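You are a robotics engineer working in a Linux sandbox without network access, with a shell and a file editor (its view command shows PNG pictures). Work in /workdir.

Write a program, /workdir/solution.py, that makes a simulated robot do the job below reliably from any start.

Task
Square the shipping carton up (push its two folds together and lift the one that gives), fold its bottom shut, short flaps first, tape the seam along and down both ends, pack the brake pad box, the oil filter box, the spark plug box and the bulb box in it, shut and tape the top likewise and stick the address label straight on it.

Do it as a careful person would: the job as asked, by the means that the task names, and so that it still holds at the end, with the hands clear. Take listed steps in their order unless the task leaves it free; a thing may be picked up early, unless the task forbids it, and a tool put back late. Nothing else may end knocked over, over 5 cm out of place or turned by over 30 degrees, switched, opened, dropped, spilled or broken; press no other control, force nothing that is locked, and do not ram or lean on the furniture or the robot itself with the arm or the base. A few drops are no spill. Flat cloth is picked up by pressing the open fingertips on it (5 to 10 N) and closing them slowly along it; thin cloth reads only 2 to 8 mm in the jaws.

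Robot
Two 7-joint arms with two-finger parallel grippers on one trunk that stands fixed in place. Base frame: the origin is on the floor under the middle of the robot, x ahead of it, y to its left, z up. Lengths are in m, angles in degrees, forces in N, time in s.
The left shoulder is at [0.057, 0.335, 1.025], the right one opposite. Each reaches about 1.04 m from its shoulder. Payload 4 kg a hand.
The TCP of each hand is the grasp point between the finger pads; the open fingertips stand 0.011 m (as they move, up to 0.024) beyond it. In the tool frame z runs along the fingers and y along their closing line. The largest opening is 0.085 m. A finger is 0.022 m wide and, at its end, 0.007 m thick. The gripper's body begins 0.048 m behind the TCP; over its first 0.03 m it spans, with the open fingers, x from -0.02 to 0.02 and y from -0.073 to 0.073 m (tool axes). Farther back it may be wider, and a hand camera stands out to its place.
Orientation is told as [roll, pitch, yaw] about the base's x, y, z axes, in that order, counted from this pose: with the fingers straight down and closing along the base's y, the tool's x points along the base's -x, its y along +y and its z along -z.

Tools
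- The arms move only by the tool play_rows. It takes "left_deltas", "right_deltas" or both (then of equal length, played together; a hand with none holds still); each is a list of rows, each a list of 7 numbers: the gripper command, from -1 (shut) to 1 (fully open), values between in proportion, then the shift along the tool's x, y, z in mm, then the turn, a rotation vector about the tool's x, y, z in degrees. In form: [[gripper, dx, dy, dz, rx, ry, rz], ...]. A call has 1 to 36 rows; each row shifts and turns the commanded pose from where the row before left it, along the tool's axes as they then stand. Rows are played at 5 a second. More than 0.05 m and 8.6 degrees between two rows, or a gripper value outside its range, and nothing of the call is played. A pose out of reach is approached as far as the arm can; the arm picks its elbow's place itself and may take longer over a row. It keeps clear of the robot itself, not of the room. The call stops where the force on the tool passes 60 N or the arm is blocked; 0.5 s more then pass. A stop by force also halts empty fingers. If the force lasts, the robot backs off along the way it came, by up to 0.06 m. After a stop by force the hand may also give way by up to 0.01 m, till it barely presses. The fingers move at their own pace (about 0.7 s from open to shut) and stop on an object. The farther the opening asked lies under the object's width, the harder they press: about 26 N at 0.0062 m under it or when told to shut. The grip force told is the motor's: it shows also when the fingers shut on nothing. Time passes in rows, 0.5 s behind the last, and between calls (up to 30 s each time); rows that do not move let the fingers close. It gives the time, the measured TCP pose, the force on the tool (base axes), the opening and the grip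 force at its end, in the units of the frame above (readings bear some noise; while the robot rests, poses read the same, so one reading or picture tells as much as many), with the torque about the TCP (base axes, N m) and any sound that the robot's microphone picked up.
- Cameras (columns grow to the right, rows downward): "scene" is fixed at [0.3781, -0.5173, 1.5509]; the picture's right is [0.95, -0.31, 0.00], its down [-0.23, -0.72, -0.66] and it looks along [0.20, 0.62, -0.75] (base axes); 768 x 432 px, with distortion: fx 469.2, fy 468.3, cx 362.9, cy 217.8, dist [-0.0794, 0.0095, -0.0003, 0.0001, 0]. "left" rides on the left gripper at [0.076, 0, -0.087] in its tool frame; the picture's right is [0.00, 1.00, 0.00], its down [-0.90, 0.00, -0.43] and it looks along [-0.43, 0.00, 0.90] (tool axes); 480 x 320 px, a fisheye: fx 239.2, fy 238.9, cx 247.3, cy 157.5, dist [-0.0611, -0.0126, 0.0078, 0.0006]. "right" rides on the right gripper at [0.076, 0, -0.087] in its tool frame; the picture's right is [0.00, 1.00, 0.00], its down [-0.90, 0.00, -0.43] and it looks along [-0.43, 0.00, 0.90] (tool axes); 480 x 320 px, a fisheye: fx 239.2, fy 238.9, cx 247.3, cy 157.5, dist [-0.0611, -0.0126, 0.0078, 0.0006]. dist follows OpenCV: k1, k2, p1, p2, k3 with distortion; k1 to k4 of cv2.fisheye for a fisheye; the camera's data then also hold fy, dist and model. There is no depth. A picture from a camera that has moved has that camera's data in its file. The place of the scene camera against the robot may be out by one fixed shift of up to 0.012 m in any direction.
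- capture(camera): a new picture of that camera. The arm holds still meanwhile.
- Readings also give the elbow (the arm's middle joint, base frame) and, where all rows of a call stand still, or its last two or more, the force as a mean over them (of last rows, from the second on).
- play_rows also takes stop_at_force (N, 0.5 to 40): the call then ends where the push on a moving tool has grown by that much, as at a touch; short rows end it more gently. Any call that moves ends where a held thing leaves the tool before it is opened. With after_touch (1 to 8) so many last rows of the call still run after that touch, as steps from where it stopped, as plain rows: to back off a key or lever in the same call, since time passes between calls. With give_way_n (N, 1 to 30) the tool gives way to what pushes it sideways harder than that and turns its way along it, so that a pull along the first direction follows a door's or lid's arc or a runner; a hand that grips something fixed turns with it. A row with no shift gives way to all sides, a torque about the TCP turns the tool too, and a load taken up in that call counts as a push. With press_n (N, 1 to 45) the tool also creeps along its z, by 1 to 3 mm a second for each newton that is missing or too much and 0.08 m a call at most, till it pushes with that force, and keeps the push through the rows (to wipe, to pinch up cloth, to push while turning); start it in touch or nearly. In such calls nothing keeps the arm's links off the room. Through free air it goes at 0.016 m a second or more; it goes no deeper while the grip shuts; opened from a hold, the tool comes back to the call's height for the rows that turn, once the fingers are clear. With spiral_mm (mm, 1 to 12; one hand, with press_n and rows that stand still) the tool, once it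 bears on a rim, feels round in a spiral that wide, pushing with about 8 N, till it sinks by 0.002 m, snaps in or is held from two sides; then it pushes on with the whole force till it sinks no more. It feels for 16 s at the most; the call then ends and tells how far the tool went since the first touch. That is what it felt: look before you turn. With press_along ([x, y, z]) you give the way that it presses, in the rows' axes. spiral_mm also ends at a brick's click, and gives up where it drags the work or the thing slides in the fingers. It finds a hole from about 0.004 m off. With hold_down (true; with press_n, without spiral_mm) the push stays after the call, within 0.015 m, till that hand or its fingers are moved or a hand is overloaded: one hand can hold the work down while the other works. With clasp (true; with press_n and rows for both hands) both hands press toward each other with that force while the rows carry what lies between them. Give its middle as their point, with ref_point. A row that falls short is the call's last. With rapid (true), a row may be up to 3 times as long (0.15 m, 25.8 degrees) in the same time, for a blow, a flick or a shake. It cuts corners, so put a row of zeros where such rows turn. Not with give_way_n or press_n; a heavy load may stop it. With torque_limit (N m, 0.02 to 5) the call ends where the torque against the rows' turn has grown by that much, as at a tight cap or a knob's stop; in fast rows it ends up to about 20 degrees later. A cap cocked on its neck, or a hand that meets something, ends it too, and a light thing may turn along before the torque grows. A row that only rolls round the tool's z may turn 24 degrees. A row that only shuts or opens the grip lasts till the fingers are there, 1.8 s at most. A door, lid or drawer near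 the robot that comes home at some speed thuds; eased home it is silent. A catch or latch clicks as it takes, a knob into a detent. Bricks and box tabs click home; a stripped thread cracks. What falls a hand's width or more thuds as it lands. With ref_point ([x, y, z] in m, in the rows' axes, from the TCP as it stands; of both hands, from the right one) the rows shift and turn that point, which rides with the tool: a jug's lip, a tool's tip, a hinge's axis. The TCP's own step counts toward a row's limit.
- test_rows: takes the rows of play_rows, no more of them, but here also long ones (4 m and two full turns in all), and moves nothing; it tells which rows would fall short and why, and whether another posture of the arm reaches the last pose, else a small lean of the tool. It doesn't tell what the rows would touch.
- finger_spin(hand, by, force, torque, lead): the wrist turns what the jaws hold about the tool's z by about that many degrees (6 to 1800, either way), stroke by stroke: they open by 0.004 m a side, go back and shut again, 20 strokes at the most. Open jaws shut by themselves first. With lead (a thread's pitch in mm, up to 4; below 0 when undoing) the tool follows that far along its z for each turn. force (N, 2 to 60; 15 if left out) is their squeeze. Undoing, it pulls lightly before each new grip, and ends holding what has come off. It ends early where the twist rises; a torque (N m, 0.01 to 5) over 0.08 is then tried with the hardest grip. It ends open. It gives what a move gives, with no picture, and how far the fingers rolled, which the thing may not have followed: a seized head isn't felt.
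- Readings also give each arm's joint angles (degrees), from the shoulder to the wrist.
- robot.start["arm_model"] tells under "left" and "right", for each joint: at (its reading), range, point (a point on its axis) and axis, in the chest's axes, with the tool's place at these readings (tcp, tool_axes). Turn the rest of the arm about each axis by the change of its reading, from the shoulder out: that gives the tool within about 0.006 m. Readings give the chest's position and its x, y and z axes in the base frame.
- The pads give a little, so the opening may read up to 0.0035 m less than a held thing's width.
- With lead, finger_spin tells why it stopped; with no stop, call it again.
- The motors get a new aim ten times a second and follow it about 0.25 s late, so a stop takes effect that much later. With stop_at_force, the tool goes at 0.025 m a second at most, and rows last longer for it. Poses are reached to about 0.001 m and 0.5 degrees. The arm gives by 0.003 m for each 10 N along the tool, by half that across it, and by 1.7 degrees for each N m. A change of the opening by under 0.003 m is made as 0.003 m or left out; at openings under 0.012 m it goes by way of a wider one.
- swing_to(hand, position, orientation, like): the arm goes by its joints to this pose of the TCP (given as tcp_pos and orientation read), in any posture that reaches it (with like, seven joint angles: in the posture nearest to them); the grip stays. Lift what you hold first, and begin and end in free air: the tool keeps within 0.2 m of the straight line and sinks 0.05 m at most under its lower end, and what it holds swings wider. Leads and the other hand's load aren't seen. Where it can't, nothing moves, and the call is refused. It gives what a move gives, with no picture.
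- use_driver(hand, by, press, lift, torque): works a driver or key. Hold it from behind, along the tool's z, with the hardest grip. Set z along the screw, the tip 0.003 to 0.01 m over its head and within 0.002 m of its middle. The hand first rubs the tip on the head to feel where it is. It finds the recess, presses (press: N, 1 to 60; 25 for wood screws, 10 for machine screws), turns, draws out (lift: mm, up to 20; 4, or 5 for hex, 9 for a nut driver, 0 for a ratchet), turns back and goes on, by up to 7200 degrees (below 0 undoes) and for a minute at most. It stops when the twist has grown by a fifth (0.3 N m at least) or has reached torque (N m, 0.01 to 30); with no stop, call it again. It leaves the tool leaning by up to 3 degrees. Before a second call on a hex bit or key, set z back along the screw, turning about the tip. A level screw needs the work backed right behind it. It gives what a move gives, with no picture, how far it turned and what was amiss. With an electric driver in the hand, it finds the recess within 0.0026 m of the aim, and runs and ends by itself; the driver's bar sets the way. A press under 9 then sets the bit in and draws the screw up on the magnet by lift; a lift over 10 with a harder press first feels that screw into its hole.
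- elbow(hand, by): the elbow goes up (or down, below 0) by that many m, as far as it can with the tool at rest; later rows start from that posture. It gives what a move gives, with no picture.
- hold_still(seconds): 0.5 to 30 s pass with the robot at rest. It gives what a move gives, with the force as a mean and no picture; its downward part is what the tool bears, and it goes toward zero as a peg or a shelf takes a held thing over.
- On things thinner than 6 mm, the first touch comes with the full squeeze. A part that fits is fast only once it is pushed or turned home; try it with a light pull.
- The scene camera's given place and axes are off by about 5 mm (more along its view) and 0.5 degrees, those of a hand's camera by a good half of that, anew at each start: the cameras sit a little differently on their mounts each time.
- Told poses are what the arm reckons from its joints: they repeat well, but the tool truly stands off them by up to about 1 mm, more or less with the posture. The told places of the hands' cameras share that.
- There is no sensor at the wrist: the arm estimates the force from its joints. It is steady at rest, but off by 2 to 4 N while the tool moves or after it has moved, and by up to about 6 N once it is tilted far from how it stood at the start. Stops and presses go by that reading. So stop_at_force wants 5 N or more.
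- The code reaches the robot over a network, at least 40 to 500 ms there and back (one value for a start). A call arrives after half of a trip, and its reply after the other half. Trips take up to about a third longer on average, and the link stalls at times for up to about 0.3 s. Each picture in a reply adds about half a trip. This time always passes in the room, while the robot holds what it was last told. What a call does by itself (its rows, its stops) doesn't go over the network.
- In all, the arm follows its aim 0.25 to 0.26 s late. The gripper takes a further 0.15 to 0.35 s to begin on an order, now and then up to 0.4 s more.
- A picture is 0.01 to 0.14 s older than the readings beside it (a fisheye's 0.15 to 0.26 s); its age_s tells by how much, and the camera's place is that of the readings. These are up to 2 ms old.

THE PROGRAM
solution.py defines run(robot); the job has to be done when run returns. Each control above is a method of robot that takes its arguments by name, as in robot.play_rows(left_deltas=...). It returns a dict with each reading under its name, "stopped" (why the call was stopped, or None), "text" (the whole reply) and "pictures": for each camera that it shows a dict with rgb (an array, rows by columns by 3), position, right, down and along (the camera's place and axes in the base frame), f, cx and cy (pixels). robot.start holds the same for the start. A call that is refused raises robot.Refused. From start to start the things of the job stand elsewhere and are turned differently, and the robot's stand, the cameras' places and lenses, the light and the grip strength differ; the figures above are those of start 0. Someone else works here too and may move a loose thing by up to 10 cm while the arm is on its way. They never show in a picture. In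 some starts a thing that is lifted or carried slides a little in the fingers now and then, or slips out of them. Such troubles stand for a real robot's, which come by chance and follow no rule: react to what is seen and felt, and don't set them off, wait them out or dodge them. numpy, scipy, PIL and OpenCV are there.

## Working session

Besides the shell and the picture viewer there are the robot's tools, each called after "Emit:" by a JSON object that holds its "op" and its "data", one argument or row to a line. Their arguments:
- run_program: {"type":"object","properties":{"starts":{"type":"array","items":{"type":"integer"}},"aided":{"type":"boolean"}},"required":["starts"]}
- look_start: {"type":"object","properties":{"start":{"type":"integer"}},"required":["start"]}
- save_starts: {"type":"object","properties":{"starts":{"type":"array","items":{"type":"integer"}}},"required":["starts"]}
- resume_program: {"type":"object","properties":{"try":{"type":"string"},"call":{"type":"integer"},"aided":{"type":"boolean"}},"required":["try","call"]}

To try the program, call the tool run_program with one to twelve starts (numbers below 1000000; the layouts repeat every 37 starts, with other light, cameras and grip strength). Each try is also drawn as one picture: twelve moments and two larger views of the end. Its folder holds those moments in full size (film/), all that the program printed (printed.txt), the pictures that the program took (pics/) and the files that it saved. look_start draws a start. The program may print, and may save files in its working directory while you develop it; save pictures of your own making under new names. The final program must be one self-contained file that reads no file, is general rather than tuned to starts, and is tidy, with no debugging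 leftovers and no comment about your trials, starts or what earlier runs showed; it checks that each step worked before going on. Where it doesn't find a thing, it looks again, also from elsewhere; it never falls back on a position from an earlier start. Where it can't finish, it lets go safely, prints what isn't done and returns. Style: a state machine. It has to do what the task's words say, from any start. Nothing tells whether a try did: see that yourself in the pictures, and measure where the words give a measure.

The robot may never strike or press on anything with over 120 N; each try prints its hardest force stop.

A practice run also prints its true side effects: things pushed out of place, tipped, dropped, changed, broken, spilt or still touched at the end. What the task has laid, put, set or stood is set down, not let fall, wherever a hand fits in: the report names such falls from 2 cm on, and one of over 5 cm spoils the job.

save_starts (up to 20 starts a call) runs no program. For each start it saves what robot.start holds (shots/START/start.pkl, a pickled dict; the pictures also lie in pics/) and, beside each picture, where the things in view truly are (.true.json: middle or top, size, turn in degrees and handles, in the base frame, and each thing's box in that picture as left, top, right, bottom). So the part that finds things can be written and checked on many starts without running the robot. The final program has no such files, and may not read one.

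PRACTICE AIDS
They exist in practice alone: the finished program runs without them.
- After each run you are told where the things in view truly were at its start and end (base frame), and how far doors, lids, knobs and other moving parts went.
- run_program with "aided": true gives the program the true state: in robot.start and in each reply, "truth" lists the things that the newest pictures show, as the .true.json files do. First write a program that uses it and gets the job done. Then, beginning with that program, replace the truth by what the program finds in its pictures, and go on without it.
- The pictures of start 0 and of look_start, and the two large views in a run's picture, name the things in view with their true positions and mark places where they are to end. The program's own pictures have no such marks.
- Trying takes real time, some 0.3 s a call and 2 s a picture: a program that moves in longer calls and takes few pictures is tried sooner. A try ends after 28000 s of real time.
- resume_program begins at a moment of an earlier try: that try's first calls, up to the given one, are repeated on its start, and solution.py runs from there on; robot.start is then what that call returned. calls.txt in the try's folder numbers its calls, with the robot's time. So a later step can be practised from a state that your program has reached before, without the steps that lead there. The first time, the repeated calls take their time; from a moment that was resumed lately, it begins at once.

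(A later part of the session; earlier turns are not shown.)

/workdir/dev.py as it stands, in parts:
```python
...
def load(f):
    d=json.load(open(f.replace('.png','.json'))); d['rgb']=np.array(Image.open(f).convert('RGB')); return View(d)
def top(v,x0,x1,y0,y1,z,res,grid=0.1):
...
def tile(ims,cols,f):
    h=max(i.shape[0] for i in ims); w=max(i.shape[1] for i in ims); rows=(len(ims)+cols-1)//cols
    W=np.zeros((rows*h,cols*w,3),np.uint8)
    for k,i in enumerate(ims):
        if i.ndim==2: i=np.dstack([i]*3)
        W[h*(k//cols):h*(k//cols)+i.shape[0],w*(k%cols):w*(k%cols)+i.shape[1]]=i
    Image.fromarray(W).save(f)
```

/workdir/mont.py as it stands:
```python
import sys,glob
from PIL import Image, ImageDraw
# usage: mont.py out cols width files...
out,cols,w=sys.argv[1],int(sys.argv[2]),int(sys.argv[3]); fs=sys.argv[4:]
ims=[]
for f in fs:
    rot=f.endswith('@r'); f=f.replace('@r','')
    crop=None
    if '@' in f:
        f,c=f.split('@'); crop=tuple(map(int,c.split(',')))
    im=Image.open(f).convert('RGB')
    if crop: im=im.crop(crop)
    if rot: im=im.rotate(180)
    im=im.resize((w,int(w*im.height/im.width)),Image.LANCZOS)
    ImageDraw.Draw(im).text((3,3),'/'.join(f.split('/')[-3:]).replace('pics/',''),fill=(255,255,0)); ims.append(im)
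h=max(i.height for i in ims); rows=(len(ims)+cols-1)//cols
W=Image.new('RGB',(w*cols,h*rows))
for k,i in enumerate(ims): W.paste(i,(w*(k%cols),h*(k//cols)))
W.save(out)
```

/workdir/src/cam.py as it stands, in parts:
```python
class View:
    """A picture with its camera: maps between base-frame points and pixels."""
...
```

View /workdir/v/a.png

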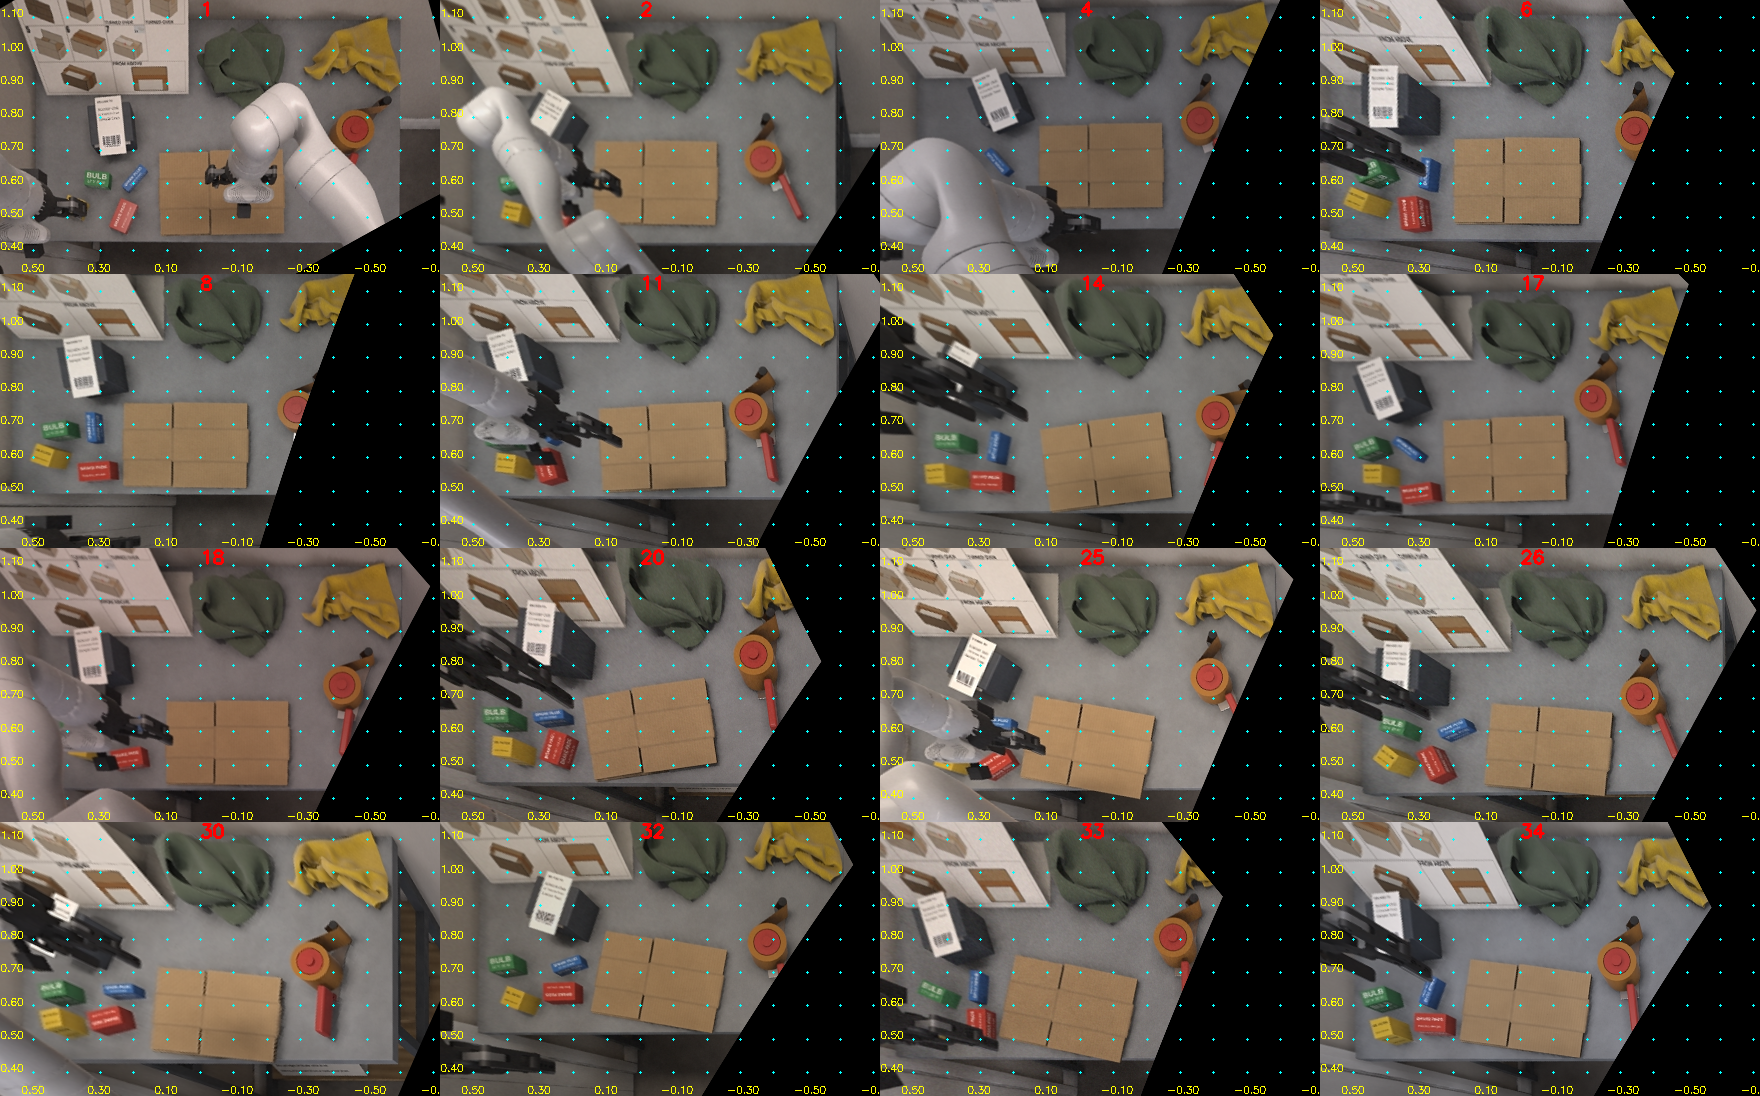

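```bash
cd /workdir; python3 -c "
import json,collections
T={}
for s in [5,10,24,27,29,31,35]:
    for c in ['scene','right','left']:
        for t in json.load(open(f'shots/{s}/pics/000_{c}.true.json'))['things']:
            if 'carton' in t['name']: t.pop('box',0); T[t['name']]=t
for n in sorted(T): print(T[n])
"
cat > t.py <<'EOF'
from dev import *
ims=[top(load('runs/004_start0/pics/009_left.png'),0.55,0.78,-0.06,0.18,0.750,0.0004,0.02), top(load('runs/005_start0/pics/023_left.png'),0.52,0.75,-0.28,-0.04,0.752,0.0004,0.02)]
tile(ims,2,'v/a.png')
EOF
python3 t.py
```

```text
{'name': 'shipping carton', 'centre': [0.615, 0.01, 0.742], 'size': [0.22, 0.096, 0.004], 'yaw': -90.0, 'tilt': 0, 'foot_top_z': [0.74, 0.743]}
{'name': 'shipping carton back bottom flap', 'centre': [0.528, -0.14, 0.751], 'handles': [[0.498, -0.176, 0.751]], 'moves': 'turns', 'axis': [0.0, -1.0, 0.0], 'pivot': [0.566, -0.14, 0.751], 'now': 0.0, 'shut_open': [90.0, 0.0]}
{'name': 'shipping carton back top flap', 'centre': [0.701, -0.14, 0.751], 'handles': [[0.731, -0.14, 0.751]], 'moves': 'turns', 'axis': [0.0, 1.0, 0.0], 'pivot': [0.663, -0.14, 0.751], 'now': 0.0, 'shut_open': [90.0, 0.0]}
{'name': 'shipping carton back wall', 'centre': [0.614, -0.14, 0.751], 'moves': 'turns', 'axis': [-1.0, 0.0, 0.0], 'pivot': [0.614, -0.25, 0.749], 'now': 178.0, 'shut_open': [90.0, 0.0]}
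{'name': 'shipping carton front bottom flap', 'centre': [0.528, 0.01, 0.742], 'handles': [[0.498, 0.045, 0.742]], 'moves': 'turns', 'axis': [0.0, 1.0, 0.0], 'pivot': [0.566, 0.01, 0.742], 'now': 0.0, 'shut_open': [90.0, 0.0]}
{'name': 'shipping carton front top flap', 'centre': [0.701, 0.01, 0.742], 'handles': [[0.731, 0.01, 0.742]], 'moves': 'turns', 'axis': [0.0, -1.0, 0.0], 'pivot': [0.663, 0.01, 0.742], 'now': 0.0, 'shut_open': [90.0, 0.0]}
{'name': 'shipping carton inside', 'top': [0.572, 0.01, 0.818], 'size': [0.208, 0.138], 'yaw': -90.0}
{'name': 'shipping carton left bottom flap', 'centre': [0.532, 0.045, 0.748], 'handles': [[0.502, 0.021, 0.749]], 'moves': 'turns', 'axis': [0.0, -1.0, 0.03], 'pivot': [0.57, 0.045, 0.748], 'now': 0.0, 'shut_open': [90.0, 0.0]}
{'name': 'shipping carton left top flap', 'centre': [0.697, 0.045, 0.748], 'handles': [[0.727, 0.045, 0.748]], 'moves': 'turns', 'axis': [0.0, 1.0, -0.03], 'pivot': [0.659, 0.045, 0.748], 'now': 0.0, 'shut_open': [90.0, 0.0]}
{'name': 'shipping carton left wall', 'centre': [0.615, 0.045, 0.748], 'moves': 'turns', 'axis': [-1.0, 0.0, 0.0], 'pivot': [0.614, -0.03, 0.749], 'now': 2.0, 'shut_open': [90.0, 0.0]}
{'name': 'shipping carton right bottom flap', 'centre': [0.532, -0.175, 0.744], 'handles': [[0.502, -0.151, 0.744]], 'moves': 'turns', 'axis': [0.0, 1.0, -0.03], 'pivot': [0.57, -0.175, 0.744], 'now': -0.0, 'shut_open': [90.0, 0.0]}
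{'name': 'shipping carton right top flap', 'centre': [0.697, -0.175, 0.744], 'handles': [[0.727, -0.175, 0.744]], 'moves': 'turns', 'axis': [0.0, -1.0, 0.03], 'pivot': [0.659, -0.175, 0.744], 'now': -0.0, 'shut_open': [90.0, 0.0]}
{'name': 'shipping carton right wall', 'centre': [0.614, -0.175, 0.744], 'moves': 'turns', 'axis': [-1.0, 0.0, 0.0], 'pivot': [0.614, -0.1, 0.743], 'now': 2.0, 'shut_open': [90.0, 0.0]}
```

View /workdir/v/a.png

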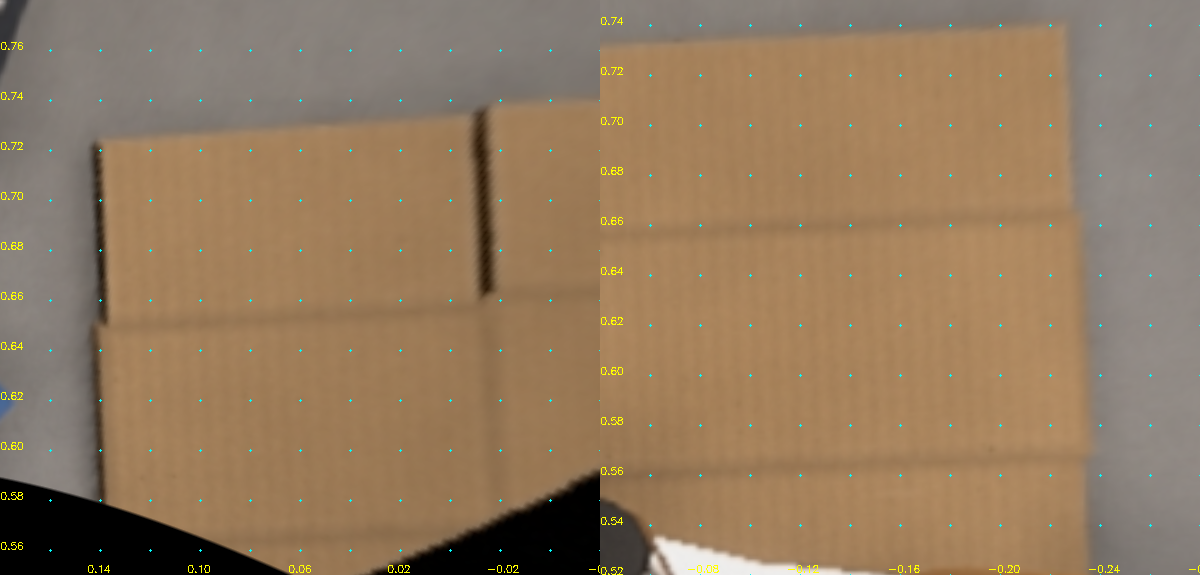

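```bash
cd /workdir; cat > src/base.py <<'EOF'
import numpy as np
import cv2
from scipy.spatial.transform import Rotation as Rot

X, Y, Z = np.eye(3)
HANDS = ('left', 'right')
TABLE = 0.740
DOWN = np.diag([-1.0, 1.0, -1.0])
def vec(*a): return np.array(a, float)
def rpy(r, p, y):
    return Rot.from_euler('xyz', [r, p, y], degrees=True).as_matrix() @ DOWN
def to_rpy(R):
    return Rot.from_matrix(R @ DOWN.T).as_euler('xyz', degrees=True)
def unit(v):
    v = np.asarray(v, float); return v / np.linalg.norm(v)
def sind(a): return np.sin(np.radians(a))
def cosd(a): return np.cos(np.radians(a))
def skew(a):
    return np.array([[0, -a[2], a[1]], [a[2], 0, -a[0]], [-a[1], a[0], 0]])
def turn(axis, deg):
    K = skew(unit(axis))
    return np.eye(3) + sind(deg) * K + (1 - cosd(deg)) * K @ K
def axes(z, x):
    z = unit(z); x = np.asarray(x, float); x = unit(x - z * (x @ z))
    return np.column_stack([x, np.cross(z, x), z])
class Pose:
    def __init__(s, p, R=np.eye(3), w=None):
        s.p, s.R, s.w = np.array(p, float), np.array(R, float), w
    def __matmul__(s, o):
        if isinstance(o, Pose): return Pose(s.p + s.R @ o.p, s.R @ o.R, o.w if o.w is not None else s.w)
        return s.p + np.asarray(o, float) @ s.R.T
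    def inv(s): return Pose(-s.R.T @ s.p, s.R.T)
    def __add__(s, d): return Pose(s.p + d, s.R, s.w)
    def back(s, d): return s + -d * s.R[:, 2]
    def jaws(s, w): return Pose(s.p, s.R, w)
    def about(s, point, axis, deg):
        T = turn(axis, deg); return Pose(point + T @ (s.p - point), T @ s.R, s.w)
    def __repr__(s): return '<%s %s>' % (np.round(s.p, 4).tolist(), np.round(Rot.from_matrix(s.R).as_euler('xyz', degrees=True), 1).tolist())
def tip_reach(w):
    return 0.024 - 0.057 * (1 - np.sqrt(1 - ((w / 2 - 0.006) / 0.057) ** 2))
def tip_at(point, R, w, x=0.0, y=0.0):
    """Pose that puts the fingertip point (x, y in the tool frame, at the tips' end) at `point`."""
    return Pose(np.asarray(point, float) - R @ vec(x, y, tip_reach(w)), R, w)
CAM_P = np.array([0.076, 0, -0.087])
CAM_R = np.column_stack([[0, 1, 0], unit([-0.903, 0, -0.43]), unit([-0.43, 0, 0.903])])
def cam_pose(eye, target, down):
    a = unit(np.array(target, float) - eye); d = np.array(down, float); d = unit(d - a * (d @ a))
    R = np.column_stack([np.cross(d, a), d, a]) @ CAM_R.T
    return Pose(np.array(eye) - R @ CAM_P, R)
class Bot:
    def __init__(s, robot):
        s.r = robot; s.last = robot.start
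        s.cmd = {h: s.pose(h) for h in HANDS}
        for h in HANDS:
            if s.last[h + '_grasp_force'] > 5: s.cmd[h].w = 0.0
    def pose(s, h):
        return Pose(s.last[h + '_tcp_pos'], rpy(*s.last[h + '_orientation']), min(0.085, s.last[h + '_gripper_width']))
    def force(s, h): return np.array(s.last[h + '_force'])
    def joints(s, h): return np.array(s.last[h + '_joint angles'])
    def sync(s, h): s.cmd[h] = s.pose(h).jaws(s.cmd[h].w)
    def move(s, left=None, right=None, speed=0.2, spin=40, wait=0, **kw):
        ways = {h: ([w] if isinstance(w, Pose) else list(w)) for h, w in zip(HANDS, (left, right)) if w is not None}
        n = max(len(w) for w in ways.values())
        path = {h: [s.cmd[h]] for h in ways}
        for i in range(n):
            legs = {h: (path[h][-1], w[min(i, len(w) - 1)]) for h, w in ways.items()}
            rv = {h: Rot.from_matrix(a.R.T @ b.R).as_rotvec() for h, (a, b) in legs.items()}
            m = max(1, *(int(np.ceil(max(np.linalg.norm(b.p - a.p) * 5 / speed, np.degrees(np.linalg.norm(rv[h])) * 5 / spin) - 1e-6)) for h, (a, b) in legs.items()))
            for h, (a, b) in legs.items():
                path[h] += [Pose(a.p + (b.p - a.p) * k / m, a.R @ Rot.from_rotvec(rv[h] * k / m).as_matrix(), a.w if b.w is None else b.w) for k in range(1, m + 1)]
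        for p in path.values(): p += [p[-1]] * wait
        total = len(next(iter(path.values()))) - 1
        for i in range(0, total, 36):
            rows = {h + '_deltas': [[float(v) for v in (np.clip(b.w / 0.0425 - 1, -1, 1), *(a.R.T @ (b.p - a.p) * 1000), *Rot.from_matrix(a.R.T @ b.R).as_rotvec(degrees=True))]
                                    for a, b in zip(p[i:i + 36], p[i + 1:i + 37])] for h, p in path.items()}
            s.last = s.r.play_rows(**rows, **kw)
            for h, p in path.items(): s.cmd[h] = p[min(i + 36, total)]
            head = s.last['text'].split('clock:')[0].strip()
            if head: print('  !', head)
            if s.last['stopped'] or 'press_n' in kw or 'give_way_n' in kw:
                for h in path: s.sync(h)
                if s.last['stopped']: return False
        return True
    def swing(s, h, pose, like):
        s.last = s.r.swing_to(hand=h, position=pose.p.tolist(), orientation=to_rpy(pose.R).tolist(), like=[float(q) for q in like])
        s.cmd[h] = pose.jaws(s.cmd[h].w)
EOF
sed -i '1,5d' src/kin.py; head -3 src/kin.py
cat > src/dbg.py <<'EOF'
np.set_printoptions(precision=4, suppress=True, linewidth=200)
def truth(r): return {t['name'].replace('shipping carton ', ''): t for t in r.get('truth', [])}
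def stat(b, tag, hands=HANDS):
    T = truth(b.last)
    s = '%s t=%.1f ' % (tag, b.last['clock'])
    for h in hands:
        s += '| %s e=%s F=%s ' % (h[0], np.round((b.pose(h).p - b.cmd[h].p) * 1000, 1).tolist(), b.last[h + '_force'])
    s += '| ' + ' '.join('%s=%g' % (''.join(w[0] for w in n.replace('back', 'K').split()), t['now']) for n, t in sorted(T.items()) if 'now' in t)
    if 'shipping carton' in T: t = T['shipping carton']; s += ' C=%s %g %g' % (t['centre'], t['yaw'], t['tilt'])
    print(s)
def snap(b, cam):
    r = b.r.capture(camera=cam)
    if 'truth' in r: b.last['truth'] = r['truth']
    return View(r['pictures'][cam])
EOF
cat > mk.sh <<'EOF'
cat src/base.py src/kin.py src/cam.py src/dbg.py "$@" > solution.py; python3 -c "import ast;ast.parse(open('solution.py').read())"
EOF
mkdir -p exp; cat > exp/e1.py <<'EOF'
def run(robot):
    b = Bot(robot)
    C = Pose([0.6145, 0.010, TABLE])
    b.swing('right', Pose([0.5, -0.2, 0.95], rpy(0, 0, 180)), [10,20,0,100,0,60,0])
    b.swing('left', Pose([0.55, 0.2, 0.95], rpy(0, 0, 180)), [10,20,0,100,0,60,0])
    RL = axes([0, -sind(25), -cosd(25)], Y)
    RR = axes([0, sind(30), -cosd(30)], X)
    print(RR)
    L = C @ tip_at([0, 0.113, 0.0105], RL, 0.05, x=-0.011)
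    RL = axes([0, -sind(5), -cosd(5)], Y)
    L = C @ tip_at([0, 0.113, 0.003], RL, 0.05, x=-0.011)
    def scoop(y, z): return C @ tip_at([0, y, z], RR, 0.085, y=0.0425)
    b.move(left=L + 0.08 * Z, right=scoop(-0.275, 0.08)); stat(b, 'above'); print(b.joints('left'), b.joints('right'), b.last['left_elbow'])
    snap(b, 'scene')
    b.move(left=L, right=scoop(-0.275, 0.0045), speed=0.08); stat(b, 'down')
    b.move(right=scoop(-0.25, 0.0045), speed=0.02, stop_at_force=7); stat(b, 'touch')
    snap(b, 'right'); snap(b, 'left')
    p0 = C.inv() @ (b.pose('right') @ vec(0, 0.0425, 0.011)); print(p0)
    piv = vec(0, -0.11 + 0.003, 0.0035); r0 = piv[1] - p0[1]
    def arc(t):
        r = np.interp(t, [0, 30, 60], [r0 - 0.001, r0 - 0.002, 0.135]); off = np.interp(t, [0, 30, 60], [0.004, 0.004, 0.0035])
        return scoop(piv[1] - r * cosd(t) - off * sind(t), piv[2] + r * sind(t) - off * cosd(t))
    def lean(t): return L.about(C @ vec(0, 0.135, 0.001), X, -np.interp(t, [30, 80], [0, 25]))
    for a, c in [(2, 10), (10, 30), (30, 60), (60, 90)]:
        ts = np.arange(a + 2, c + 0.1, 2)
        b.move(right=[arc(t) for t in ts], left=[lean(t) for t in ts]); stat(b, 'arc%d' % c)
    snap(b, 'scene'); snap(b, 'right'); stat(b, '90')
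    b.move(right=[arc(t) for t in range(88, 70, -2)]); stat(b, 'back')
    b.last = robot.hold_still(seconds=3); stat(b, 'wait')
EOF
sh mk.sh exp/e1.py
```

```text
class Kin:
    def __init__(s, start, hand):
        m = start['arm_model'][hand]
```

Emit:
{"op": "run_program", "data": {
  "starts": [5],
  "aided": true
}}

```text
start 5: the program ran to its end; ended at 43 s after 16 calls; force stops 0; side effects: pk carton left is still touched; pk label is still touched; pk carton right is still touched; picture: runs/006_start5/film.png
truly, at the start (base frame, m): shipping carton middle [0.615, 0.01, 0.742], turned -90.0 degrees; brake pad box middle [0.491, 0.229, 0.755], turned 143.0 degrees; shipping carton inside top [0.572, 0.01, 0.818], turned -90.0 degrees; oil filter box middle [0.52, 0.335, 0.764], turned -102.0 degrees; spark plug box middle [0.605, 0.215, 0.753], turned -90.0 degrees; bulb box middle [0.61, 0.335, 0.759], turned -81.0 degrees; address label middle [0.762, 0.255, 0.815], turned -90.0 degrees; shipping carton back bottom flap middle [0.528, -0.14, 0.751], turned to 0.0 degrees (shut 90.0, open 0.0); shipping carton right bottom flap middle [0.532, -0.175, 0.744], turned to -0.0 degrees (shut 90.0, open 0.0); shipping carton front bottom flap middle [0.528, 0.01, 0.742], turned to 0.0 degrees (shut 90.0, open 0.0); shipping carton left bottom flap middle [0.532, 0.045, 0.748], turned to 0.0 degrees (shut 90.0, open 0.0); shipping carton back wall middle [0.614, -0.14, 0.751], turned to 178.0 degrees (shut 90.0, open 0.0); shipping carton right wall middle [0.614, -0.175, 0.744], turned to 2.0 degrees (shut 90.0, open 0.0); shipping carton left wall middle [0.615, 0.045, 0.748], turned to 2.0 degrees (shut 90.0, open 0.0);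 label feeder middle [0.765, 0.255, 0.777], turned -90.0 degrees; shipping carton back top flap middle [0.701, -0.14, 0.751], turned to 0.0 degrees (shut 90.0, open 0.0)
truly, at the end (base frame, m): shipping carton middle [0.619, 0.059, 0.794], turned -91.0 degrees; brake pad box middle [0.491, 0.229, 0.755], turned 143.0 degrees; shipping carton inside top [0.577, 0.094, 0.863], turned -91.0 degrees; oil filter box middle [0.52, 0.335, 0.764], turned -102.0 degrees; spark plug box middle [0.606, 0.215, 0.753], turned -89.0 degrees; bulb box middle [0.61, 0.335, 0.759], turned -81.0 degrees; address label middle [0.762, 0.255, 0.815], turned -90.0 degrees; shipping carton right wall middle [0.617, -0.106, 0.878], turned to 2.0 degrees (shut 90.0, open 0.0); shipping carton back wall middle [0.617, -0.071, 0.868], turned to 178.0 degrees (shut 90.0, open 0.0); shipping carton right bottom flap middle [0.535, -0.105, 0.878], turned to -0.0 degrees (shut 90.0, open 0.0); shipping carton right top flap middle [0.699, -0.107, 0.877], turned to -0.0 degrees (shut 90.0, open 0.0); shipping carton left wall middle [0.619, 0.094, 0.785], turned to 2.0 degrees (shut 90.0, open 0.0); shipping carton back bottom flap middle [0.531, -0.07, 0.869], turned to 0.0 degrees (shut 90.0, open 0.0); shipping carton back top flap middle [0.704, -0.072, 0.867], turned to 0.0 degrees (shut 90.0, open 0.0); shipping carton left bottom flap middle [0.537, 0.095, 0.785], turned to 0.0 degrees (shut 90.0, open 0.0); shipping carton left top flap middle [0.701, 0.093, 0.784], turned to 0.0 degrees (shut 90.0, open 0.0)
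truly, parts that move: shipping carton back bottom flap turns from 90 (shut) to 0 (open) degrees: 0 at the start, 0 to 0 on the way, 0 at the end; shipping carton right bottom flap turns from 90 (shut) to 0 (open) degrees: -0 at the start, -0 to -0 on the way, -0 at the end; shipping carton front bottom flap turns from 90 (shut) to 0 (open) degrees: 0 at the start, 0 to 0 on the way, 0 at the end; shipping carton left bottom flap turns from 90 (shut) to 0 (open) degrees: 0 at the start, 0 to 0 on the way, 0 at the end; shipping carton back wall turns from 90 (shut) to 0 (open) degrees: 178 at the start, 178 to 178 on the way, 178 at the end; shipping carton right wall turns from 90 (shut) to 0 (open) degrees: 2 at the start, 2 to 2 on the way, 2 at the end; shipping carton left wall turns from 90 (shut) to 0 (open) degrees: 2 at the start, 2 to 2 on the way, 2 at the end; shipping carton back top flap turns from 90 (shut) to 0 (open) degrees: 0 at the start, 0 to 0 on the way, 0 at the end
[[ 1.     0.     0.   ]
 [ 0.    -0.866  0.5  ]
 [ 0.    -0.5   -0.866]]
above t=20.1 | l e=[-0.1, -0.3, -0.4] F=[-1.1, 0.0, 0.1] | r e=[-0.2, 0.5, 0.4] F=[-0.5, -0.2, 0.5] | Kbf=0 Ktf=0 Kw=178 lbf=0 ltf=0 lw=2 rbf=-0 rtf=-0 rw=2 C=[0.615, 0.01, 0.742] -90 0
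[ 31.5  49.1  28.7  74.4 -29.5  62.4 -87.7] [ -8.8  47.5  -4.9  80.2 -30.8  59.7  22.9] [0.3359, 0.168, 1.2977]
down t=22.0 | l e=[0.0, -0.3, -0.0] F=[-0.2, 0.4, 0.2] | r e=[-0.6, 0.3, -0.4] F=[1.0, -0.8, -0.6] | Kbf=0 Ktf=0 Kw=178 fbf=0 lbf=0 ltf=0 lw=2 rbf=-0 rw=2 C=[0.615, 0.01, 0.742] -90 0
touch t=24.0 | l e=[0.4, 2.5, 0.5] F=[-0.1, 4.4, 0.1] | r e=[0.2, -2.3, -0.4] F=[0.7, -4.1, -1.0] | Kbf=0 Ktf=0 Kw=178 fbf=0 lbf=0 ltf=0 lw=2 rbf=-0 rw=2 C=[0.615, 0.016, 0.742] -90 0
[ 0.0001 -0.2524  0.0041]
arc10 t=25.9 | l e=[0.4, 2.2, 0.5] F=[-0.3, 3.8, 0.9] | r e=[-0.6, -2.2, -0.3] F=[0.0, -3.3, -1.1] | Kbf=0 Ktf=0 Kw=178 lbf=0 ltf=0 lw=2 rbf=-0 rtf=-0 rw=2 C=[0.615, 0.016, 0.748] -90 3
arc30 t=28.6 | l e=[-0.1, 1.1, -0.1] F=[-0.2, 2.8, -0.5] | r e=[-0.4, -0.8, -0.2] F=[2.0, -2.2, -1.0] | Kbf=0 Ktf=0 Kw=178 lbf=0 ltf=0 lw=2 rbf=-0 rtf=-0 rw=2 C=[0.615, 0.017, 0.767] -90 13
arc60 t=32.3 | l e=[1.2, 9.1, -0.5] F=[0.2, 11.1, -2.3] | r e=[2.5, -10.8, 3.9] F=[-0.1, -14.5, 5.6] | Kbf=0 Ktf=0 Kw=178 lbf=0 ltf=0 lw=2 rbf=-0 rtf=-0 rw=2 C=[0.616, 0.032, 0.789] -90 24
arc90 t=36.4 | l e=[0.0, 0.0, 0.0] F=[0.2, 3.2, -0.9] | r e=[0.0, 0.0, 0.0] F=[-0.3, -1.9, -1.1] | Kbf=0 Ktf=0 Kw=178 lbf=0 ltf=0 lw=2 rbf=-0 rtf=-0 rw=2 C=[0.62, 0.051, 0.798] -89 28
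90 t=36.4 | l e=[0.0, 0.0, 0.0] F=[0.2, 3.2, -0.9] | r e=[0.0, 0.0, 0.0] F=[-0.3, -1.9, -1.1] | Kbf=0 Ktf=0 Kw=178 lbf=0 ltf=0 lw=2 rbf=-0 rtf=-0 rw=2 C=[0.621, 0.051, 0.798] -89 28
back t=39.5 | l e=[1.1, 10.3, 0.0] F=[-1.9, 15.0, 0.0] | r e=[2.3, -5.9, 3.7] F=[1.4, -9.8, 4.9] | Kbf=0 Ktf=0 Kw=178 lbf=0 ltf=0 lw=2 rbf=-0 rtf=-0 rw=2 C=[0.619, 0.06, 0.794] -91 26
wait t=43.2 | l e=[1.2, 10.1, 0.0] F=[-1.7, 14.8, 0.1] | r e=[2.3, -6.0, 3.6] F=[1.3, -9.9, 4.9] | Kbf=0 Ktf=0 Kw=178 lbf=0 ltf=0 lw=2 rbf=-0 rtf=-0 rw=2 C=[0.619, 0.059, 0.794] -91 26
```

```bash
cd /workdir; P=runs/006_start5/pics; ls $P | grep png | tr '\n' ' '; python3 mont.py v/a.png 2 800 $(ls $P/*.png | sed -n '4,7p')
```

```text
000_left.png 000_right.png 000_scene.png 006_scene.png 009_right.png 010_left.png 017_scene.png 018_right.png 
```

View /workdir/v/a.png

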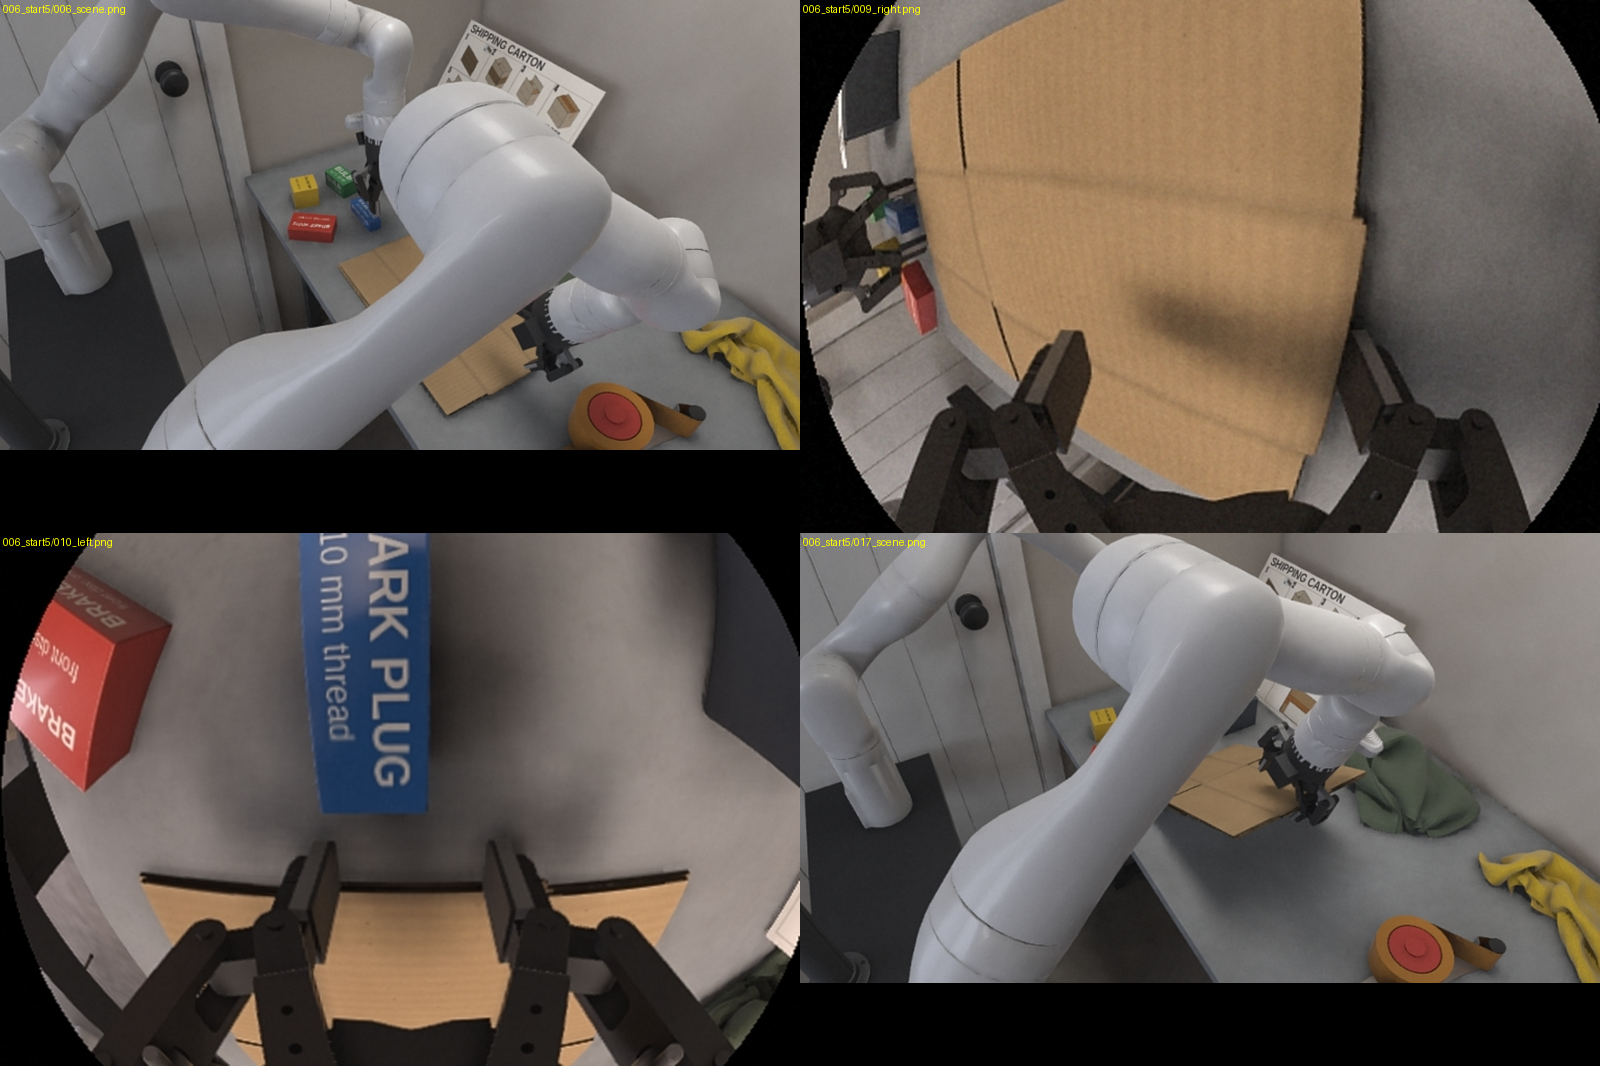

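```bash
cd /workdir; head -8 runs/006_start5/calls.txt; cat > exp/e2.py <<'EOF'
def run(robot):
    b = Bot(robot)
    snap(b, 'right')
    b.move(right=b.cmd['right'] + 0.024 * Y, speed=0.02); stat(b, 'touch')
    b.move(right=b.cmd['right'] + 0.004 * Y + 0.008 * Z, speed=0.02); stat(b, 'lift')
    for i in range(12):
        b.move(right=b.cmd['right'] + 0.002 * Y, left=b.cmd['left'] + -0.002 * Y, speed=0.02); stat(b, 'push')
        T = truth(b.last); print('    ', T['back wall']['pivot'], T['left wall']['pivot'], T['right wall']['pivot'])
        if abs(b.force('right')[1]) > 38: break
EOF
sh mk.sh exp/e2.py
```

```text
1 8.5 s swing_to
2 17.0 s swing_to
3 20.1 s play_rows
4 20.3 s capture
5 22.0 s play_rows
6 24.0 s play_rows
7 24.2 s capture
8 24.4 s capture
```

Emit:
{"op": "resume_program", "data": {
  "try": "runs/006_start5",
  "call": 5,
  "aided": true
}}

```text
start 5: the program ran to its end; ended at 36 s after 15 calls; force stops 0; side effects: pk carton is still touched; pk carton right is still touched; pk carton left is still touched; picture: runs/007_start5/film.png
truly, at the start (base frame, m): shipping carton middle [0.615, 0.01, 0.742], turned -90.0 degrees; brake pad box middle [0.491, 0.229, 0.755], turned 143.0 degrees; shipping carton inside top [0.572, 0.01, 0.818], turned -90.0 degrees; oil filter box middle [0.52, 0.335, 0.764], turned -102.0 degrees; spark plug box middle [0.605, 0.215, 0.753], turned -90.0 degrees; bulb box middle [0.61, 0.335, 0.759], turned -81.0 degrees; address label middle [0.762, 0.255, 0.815], turned -90.0 degrees; shipping carton back bottom flap middle [0.528, -0.14, 0.751], turned to 0.0 degrees (shut 90.0, open 0.0); shipping carton right bottom flap middle [0.532, -0.175, 0.744], turned to -0.0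 degrees (shut 90.0, open 0.0); shipping carton front bottom flap middle [0.528, 0.01, 0.742], turned to 0.0 degrees (shut 90.0, open 0.0); shipping carton left bottom flap middle [0.532, 0.045, 0.748], turned to 0.0 degrees (shut 90.0, open 0.0); shipping carton back wall middle [0.614, -0.14, 0.751], turned to 178.0 degrees (shut 90.0, open 0.0); shipping carton right wall middle [0.614, -0.175, 0.744], turned to 2.0 degrees (shut 90.0, open 0.0); shipping carton left wall middle [0.615, 0.045, 0.748], turned to 2.0 degrees (shut 90.0, open 0.0); label feeder middle [0.765, 0.255, 0.777], turned -90.0 degrees; shipping carton back top flap middle [0.701, -0.14, 0.751], turned to 0.0 degrees (shut 90.0, open 0.0)
truly, at the end (base frame, m): shipping carton middle [0.618, 0.016, 0.745], turned -90.0 degrees; brake pad box middle [0.491, 0.229, 0.755], turned 143.0 degrees; shipping carton inside top [0.575, 0.018, 0.822], turned -90.0 degrees; oil filter box middle [0.52, 0.335, 0.764], turned -102.0 degrees; spark plug box middle [0.605, 0.215, 0.753], turned -90.0 degrees; bulb box middle [0.61, 0.335, 0.759], turned -81.0 degrees; address label middle [0.762, 0.255, 0.815], turned -90.0 degrees; shipping carton right wall middle [0.618, -0.169, 0.753], turned to 2.0 degrees (shut 90.0, open 0.0); shipping carton back wall middle [0.618, -0.133, 0.759], turned to 178.0 degrees (shut 90.0, open 0.0); shipping carton left wall middle [0.617, 0.052, 0.751], turned to 2.0 degrees (shut 90.0, open 0.0); shipping carton right top flap middle [0.701, -0.168, 0.753], turned to -0.0 degrees (shut 90.0, open 0.0); shipping carton right bottom flap middle [0.536, -0.169, 0.753], turned to -0.0 degrees (shut 90.0, open 0.0); shipping carton back top flap middle [0.705, -0.133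, 0.759], turned to 0.0 degrees (shut 90.0, open 0.0); shipping carton back bottom flap middle [0.532, -0.134, 0.759], turned to 0.0 degrees (shut 90.0, open 0.0); shipping carton left bottom flap middle [0.535, 0.051, 0.751], turned to 0.0 degrees (shut 90.0, open 0.0); shipping carton left top flap middle [0.7, 0.052, 0.751], turned to 0.0 degrees (shut 90.0, open 0.0)
truly, parts that move: shipping carton back bottom flap turns from 90 (shut) to 0 (open) degrees: 0 at the start, 0 to 0 on the way, 0 at the end; shipping carton right bottom flap turns from 90 (shut) to 0 (open) degrees: -0 at the start, -0 to -0 on the way, -0 at the end; shipping carton front bottom flap turns from 90 (shut) to 0 (open) degrees: 0 at the start, 0 to 0 on the way, 0 at the end; shipping carton left bottom flap turns from 90 (shut) to 0 (open) degrees: 0 at the start, 0 to 0 on the way, 0 at the end; shipping carton back wall turns from 90 (shut) to 0 (open) degrees: 178 at the start, 178 to 178 on the way, 178 at the end; shipping carton right wall turns from 90 (shut) to 0 (open) degrees: 2 at the start, 2 to 2 on the way, 2 at the end; shipping carton left wall turns from 90 (shut) to 0 (open) degrees: 2 at the start, 2 to 2 on the way, 2 at the end; shipping carton back top flap turns from 90 (shut) to 0 (open) degrees: 0 at the start, 0 to 0 on the way, 0 at the end
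 Kbf=0 Ktf=0 Kw=178 lbf=0 ltf=0 lw=2 rbf=-0 rtf=-0 rw=2 C=[0.616, 0.017, 0.745] -90 1
     [0.616, -0.242, 0.758] [0.616, -0.023, 0.753] [0.616, -0.093, 0.749]
push t=28.7 | l e=[1.4, 11.1, -0.1] F=[-1.0, 13.4, 1.9] | r e=[1.9, -11.3, -0.1] F=[0.8, -12.9, -1.3] | Kbf=0 Ktf=0 Kw=178 lbf=0 ltf=0 lw=2 rbf=-0 rtf=-0 rw=2 C=[0.616, 0.017, 0.745] -90 2
     [0.616, -0.243, 0.759] [0.616, -0.023, 0.753] [0.616, -0.093, 0.75]
push t=29.6 | l e=[1.7, 12.8, 0.1] F=[-2.0, 15.5, 2.6] | r e=[2.7, -13.4, -0.3] F=[0.5, -14.6, -0.7] | Kbf=0 Ktf=0 Kw=178 lbf=0 ltf=0 lw=2 rbf=-0 rtf=-0 rw=2 C=[0.616, 0.017, 0.745] -90 2
     [0.617, -0.243, 0.759] [0.616, -0.023, 0.753] [0.616, -0.093, 0.75]
push t=30.4 | l e=[1.8, 14.7, 0.2] F=[-1.0, 17.4, 2.7] | r e=[3.4, -15.1, -0.4] F=[0.5, -16.7, -0.4] | Kbf=0 Ktf=0 Kw=178 lbf=0 ltf=0 lw=2 rbf=-0 rtf=-0 rw=2 C=[0.617, 0.016, 0.745] -90 2
     [0.617, -0.243, 0.759] [0.617, -0.023, 0.753] [0.617, -0.093, 0.75]
push t=31.2 | l e=[1.8, 16.6, 0.2] F=[-1.4, 19.9, 3.1] | r e=[3.4, -17.0, -0.0] F=[0.2, -18.7, -0.3] | Kbf=0 Ktf=0 Kw=178 lbf=0 ltf=0 lw=2 rbf=-0 rtf=-0 rw=2 C=[0.617, 0.016, 0.745] -90 2
     [0.617, -0.243, 0.76] [0.617, -0.023, 0.753] [0.617, -0.093, 0.75]
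push t=32.1 | l e=[2.0, 18.5, 0.2] F=[-2.4, 21.6, 3.7] | r e=[4.0, -18.9, -0.0] F=[0.3, -21.6, 0.9] | Kbf=0 Ktf=0 Kw=178 lbf=0 ltf=0 lw=2 rbf=-0 rtf=-0 rw=2 C=[0.617, 0.016, 0.745] -90 2
     [0.618, -0.243, 0.76] [0.617, -0.023, 0.754] [0.617, -0.093, 0.75]
push t=32.9 | l e=[2.3, 20.3, 0.1] F=[-2.9, 23.7, 3.5] | r e=[3.8, -21.0, -0.7] F=[1.5, -24.2, 1.0] | Kbf=0 Ktf=0 Kw=178 lbf=0 ltf=0 lw=2 rbf=-0 rtf=-0 rw=2 C=[0.617, 0.016, 0.745] -90 2
     [0.618, -0.243, 0.759] [0.617, -0.023, 0.753] [0.617, -0.094, 0.75]
push t=33.8 | l e=[2.3, 22.3, 0.2] F=[-1.9, 25.8, 4.0] | r e=[4.5, -22.9, -0.2] F=[1.3, -25.5, 0.4] | Kbf=0 Ktf=0 Kw=178 lbf=0 ltf=0 lw=2 rbf=-0 rtf=-0 rw=2 C=[0.617, 0.016, 0.745] -90 2
     [0.618, -0.243, 0.76] [0.617, -0.023, 0.754] [0.618, -0.094, 0.75]
push t=34.6 | l e=[2.4, 24.2, 0.2] F=[-2.9, 28.5, 6.0] | r e=[4.7, -24.8, -0.7] F=[0.9, -28.3, 0.5] | Kbf=0 Ktf=0 Kw=178 lbf=0 ltf=0 lw=2 rbf=-0 rtf=-0 rw=2 C=[0.617, 0.016, 0.745] -90 2
     [0.618, -0.243, 0.76] [0.617, -0.023, 0.753] [0.618, -0.094, 0.75]
push t=35.5 | l e=[2.6, 26.1, 0.2] F=[-3.4, 31.0, 6.1] | r e=[5.2, -26.6, -0.4] F=[1.0, -30.6, 0.8] | Kbf=0 Ktf=0 Kw=178 lbf=0 ltf=0 lw=2 rbf=-0 rtf=-0 rw=2 C=[0.618, 0.016, 0.745] -90 2
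     [0.619, -0.243, 0.76] [0.618, -0.023, 0.754] [0.618, -0.094, 0.75]
```

```bash
cd /workdir; cat > exp/e2.py <<'EOF'
def run(robot):
    b = Bot(robot)
    snap(b, 'right')
    b.move(right=b.cmd['right'] + 0.0046 * Z, speed=0.02)
    b.move(right=b.cmd['right'] + 0.030 * Y, speed=0.02); stat(b, 'touch')
    b.move(right=b.cmd['right'] + 0.004 * Y + 0.008 * Z, speed=0.02); stat(b, 'lift')
    for i in range(8):
        b.move(right=b.cmd['right'] + 0.004 * Y, left=b.cmd['left'] + -0.004 * Y, speed=0.02)
        T = truth(b.last); print(b.force('left'), b.force('right'), T['back wall']['pivot'], T['left wall']['pivot'], T['right wall']['pivot'], T['right wall']['now'])
        if abs(b.force('right')[1]) > 38 or T['right wall']['now'] > 3: break
    for i in range(4):
        b.move(right=b.cmd['right'] + 0.01 * Z, speed=0.02)
        T = truth(b.last); print(b.force('left'), b.force('right'), T['back wall']['pivot'], T['left wall']['pivot'], T['right wall']['pivot'], T['right wall']['now'])
EOF
sh mk.sh exp/e2.py
```

```text
(no output)
```

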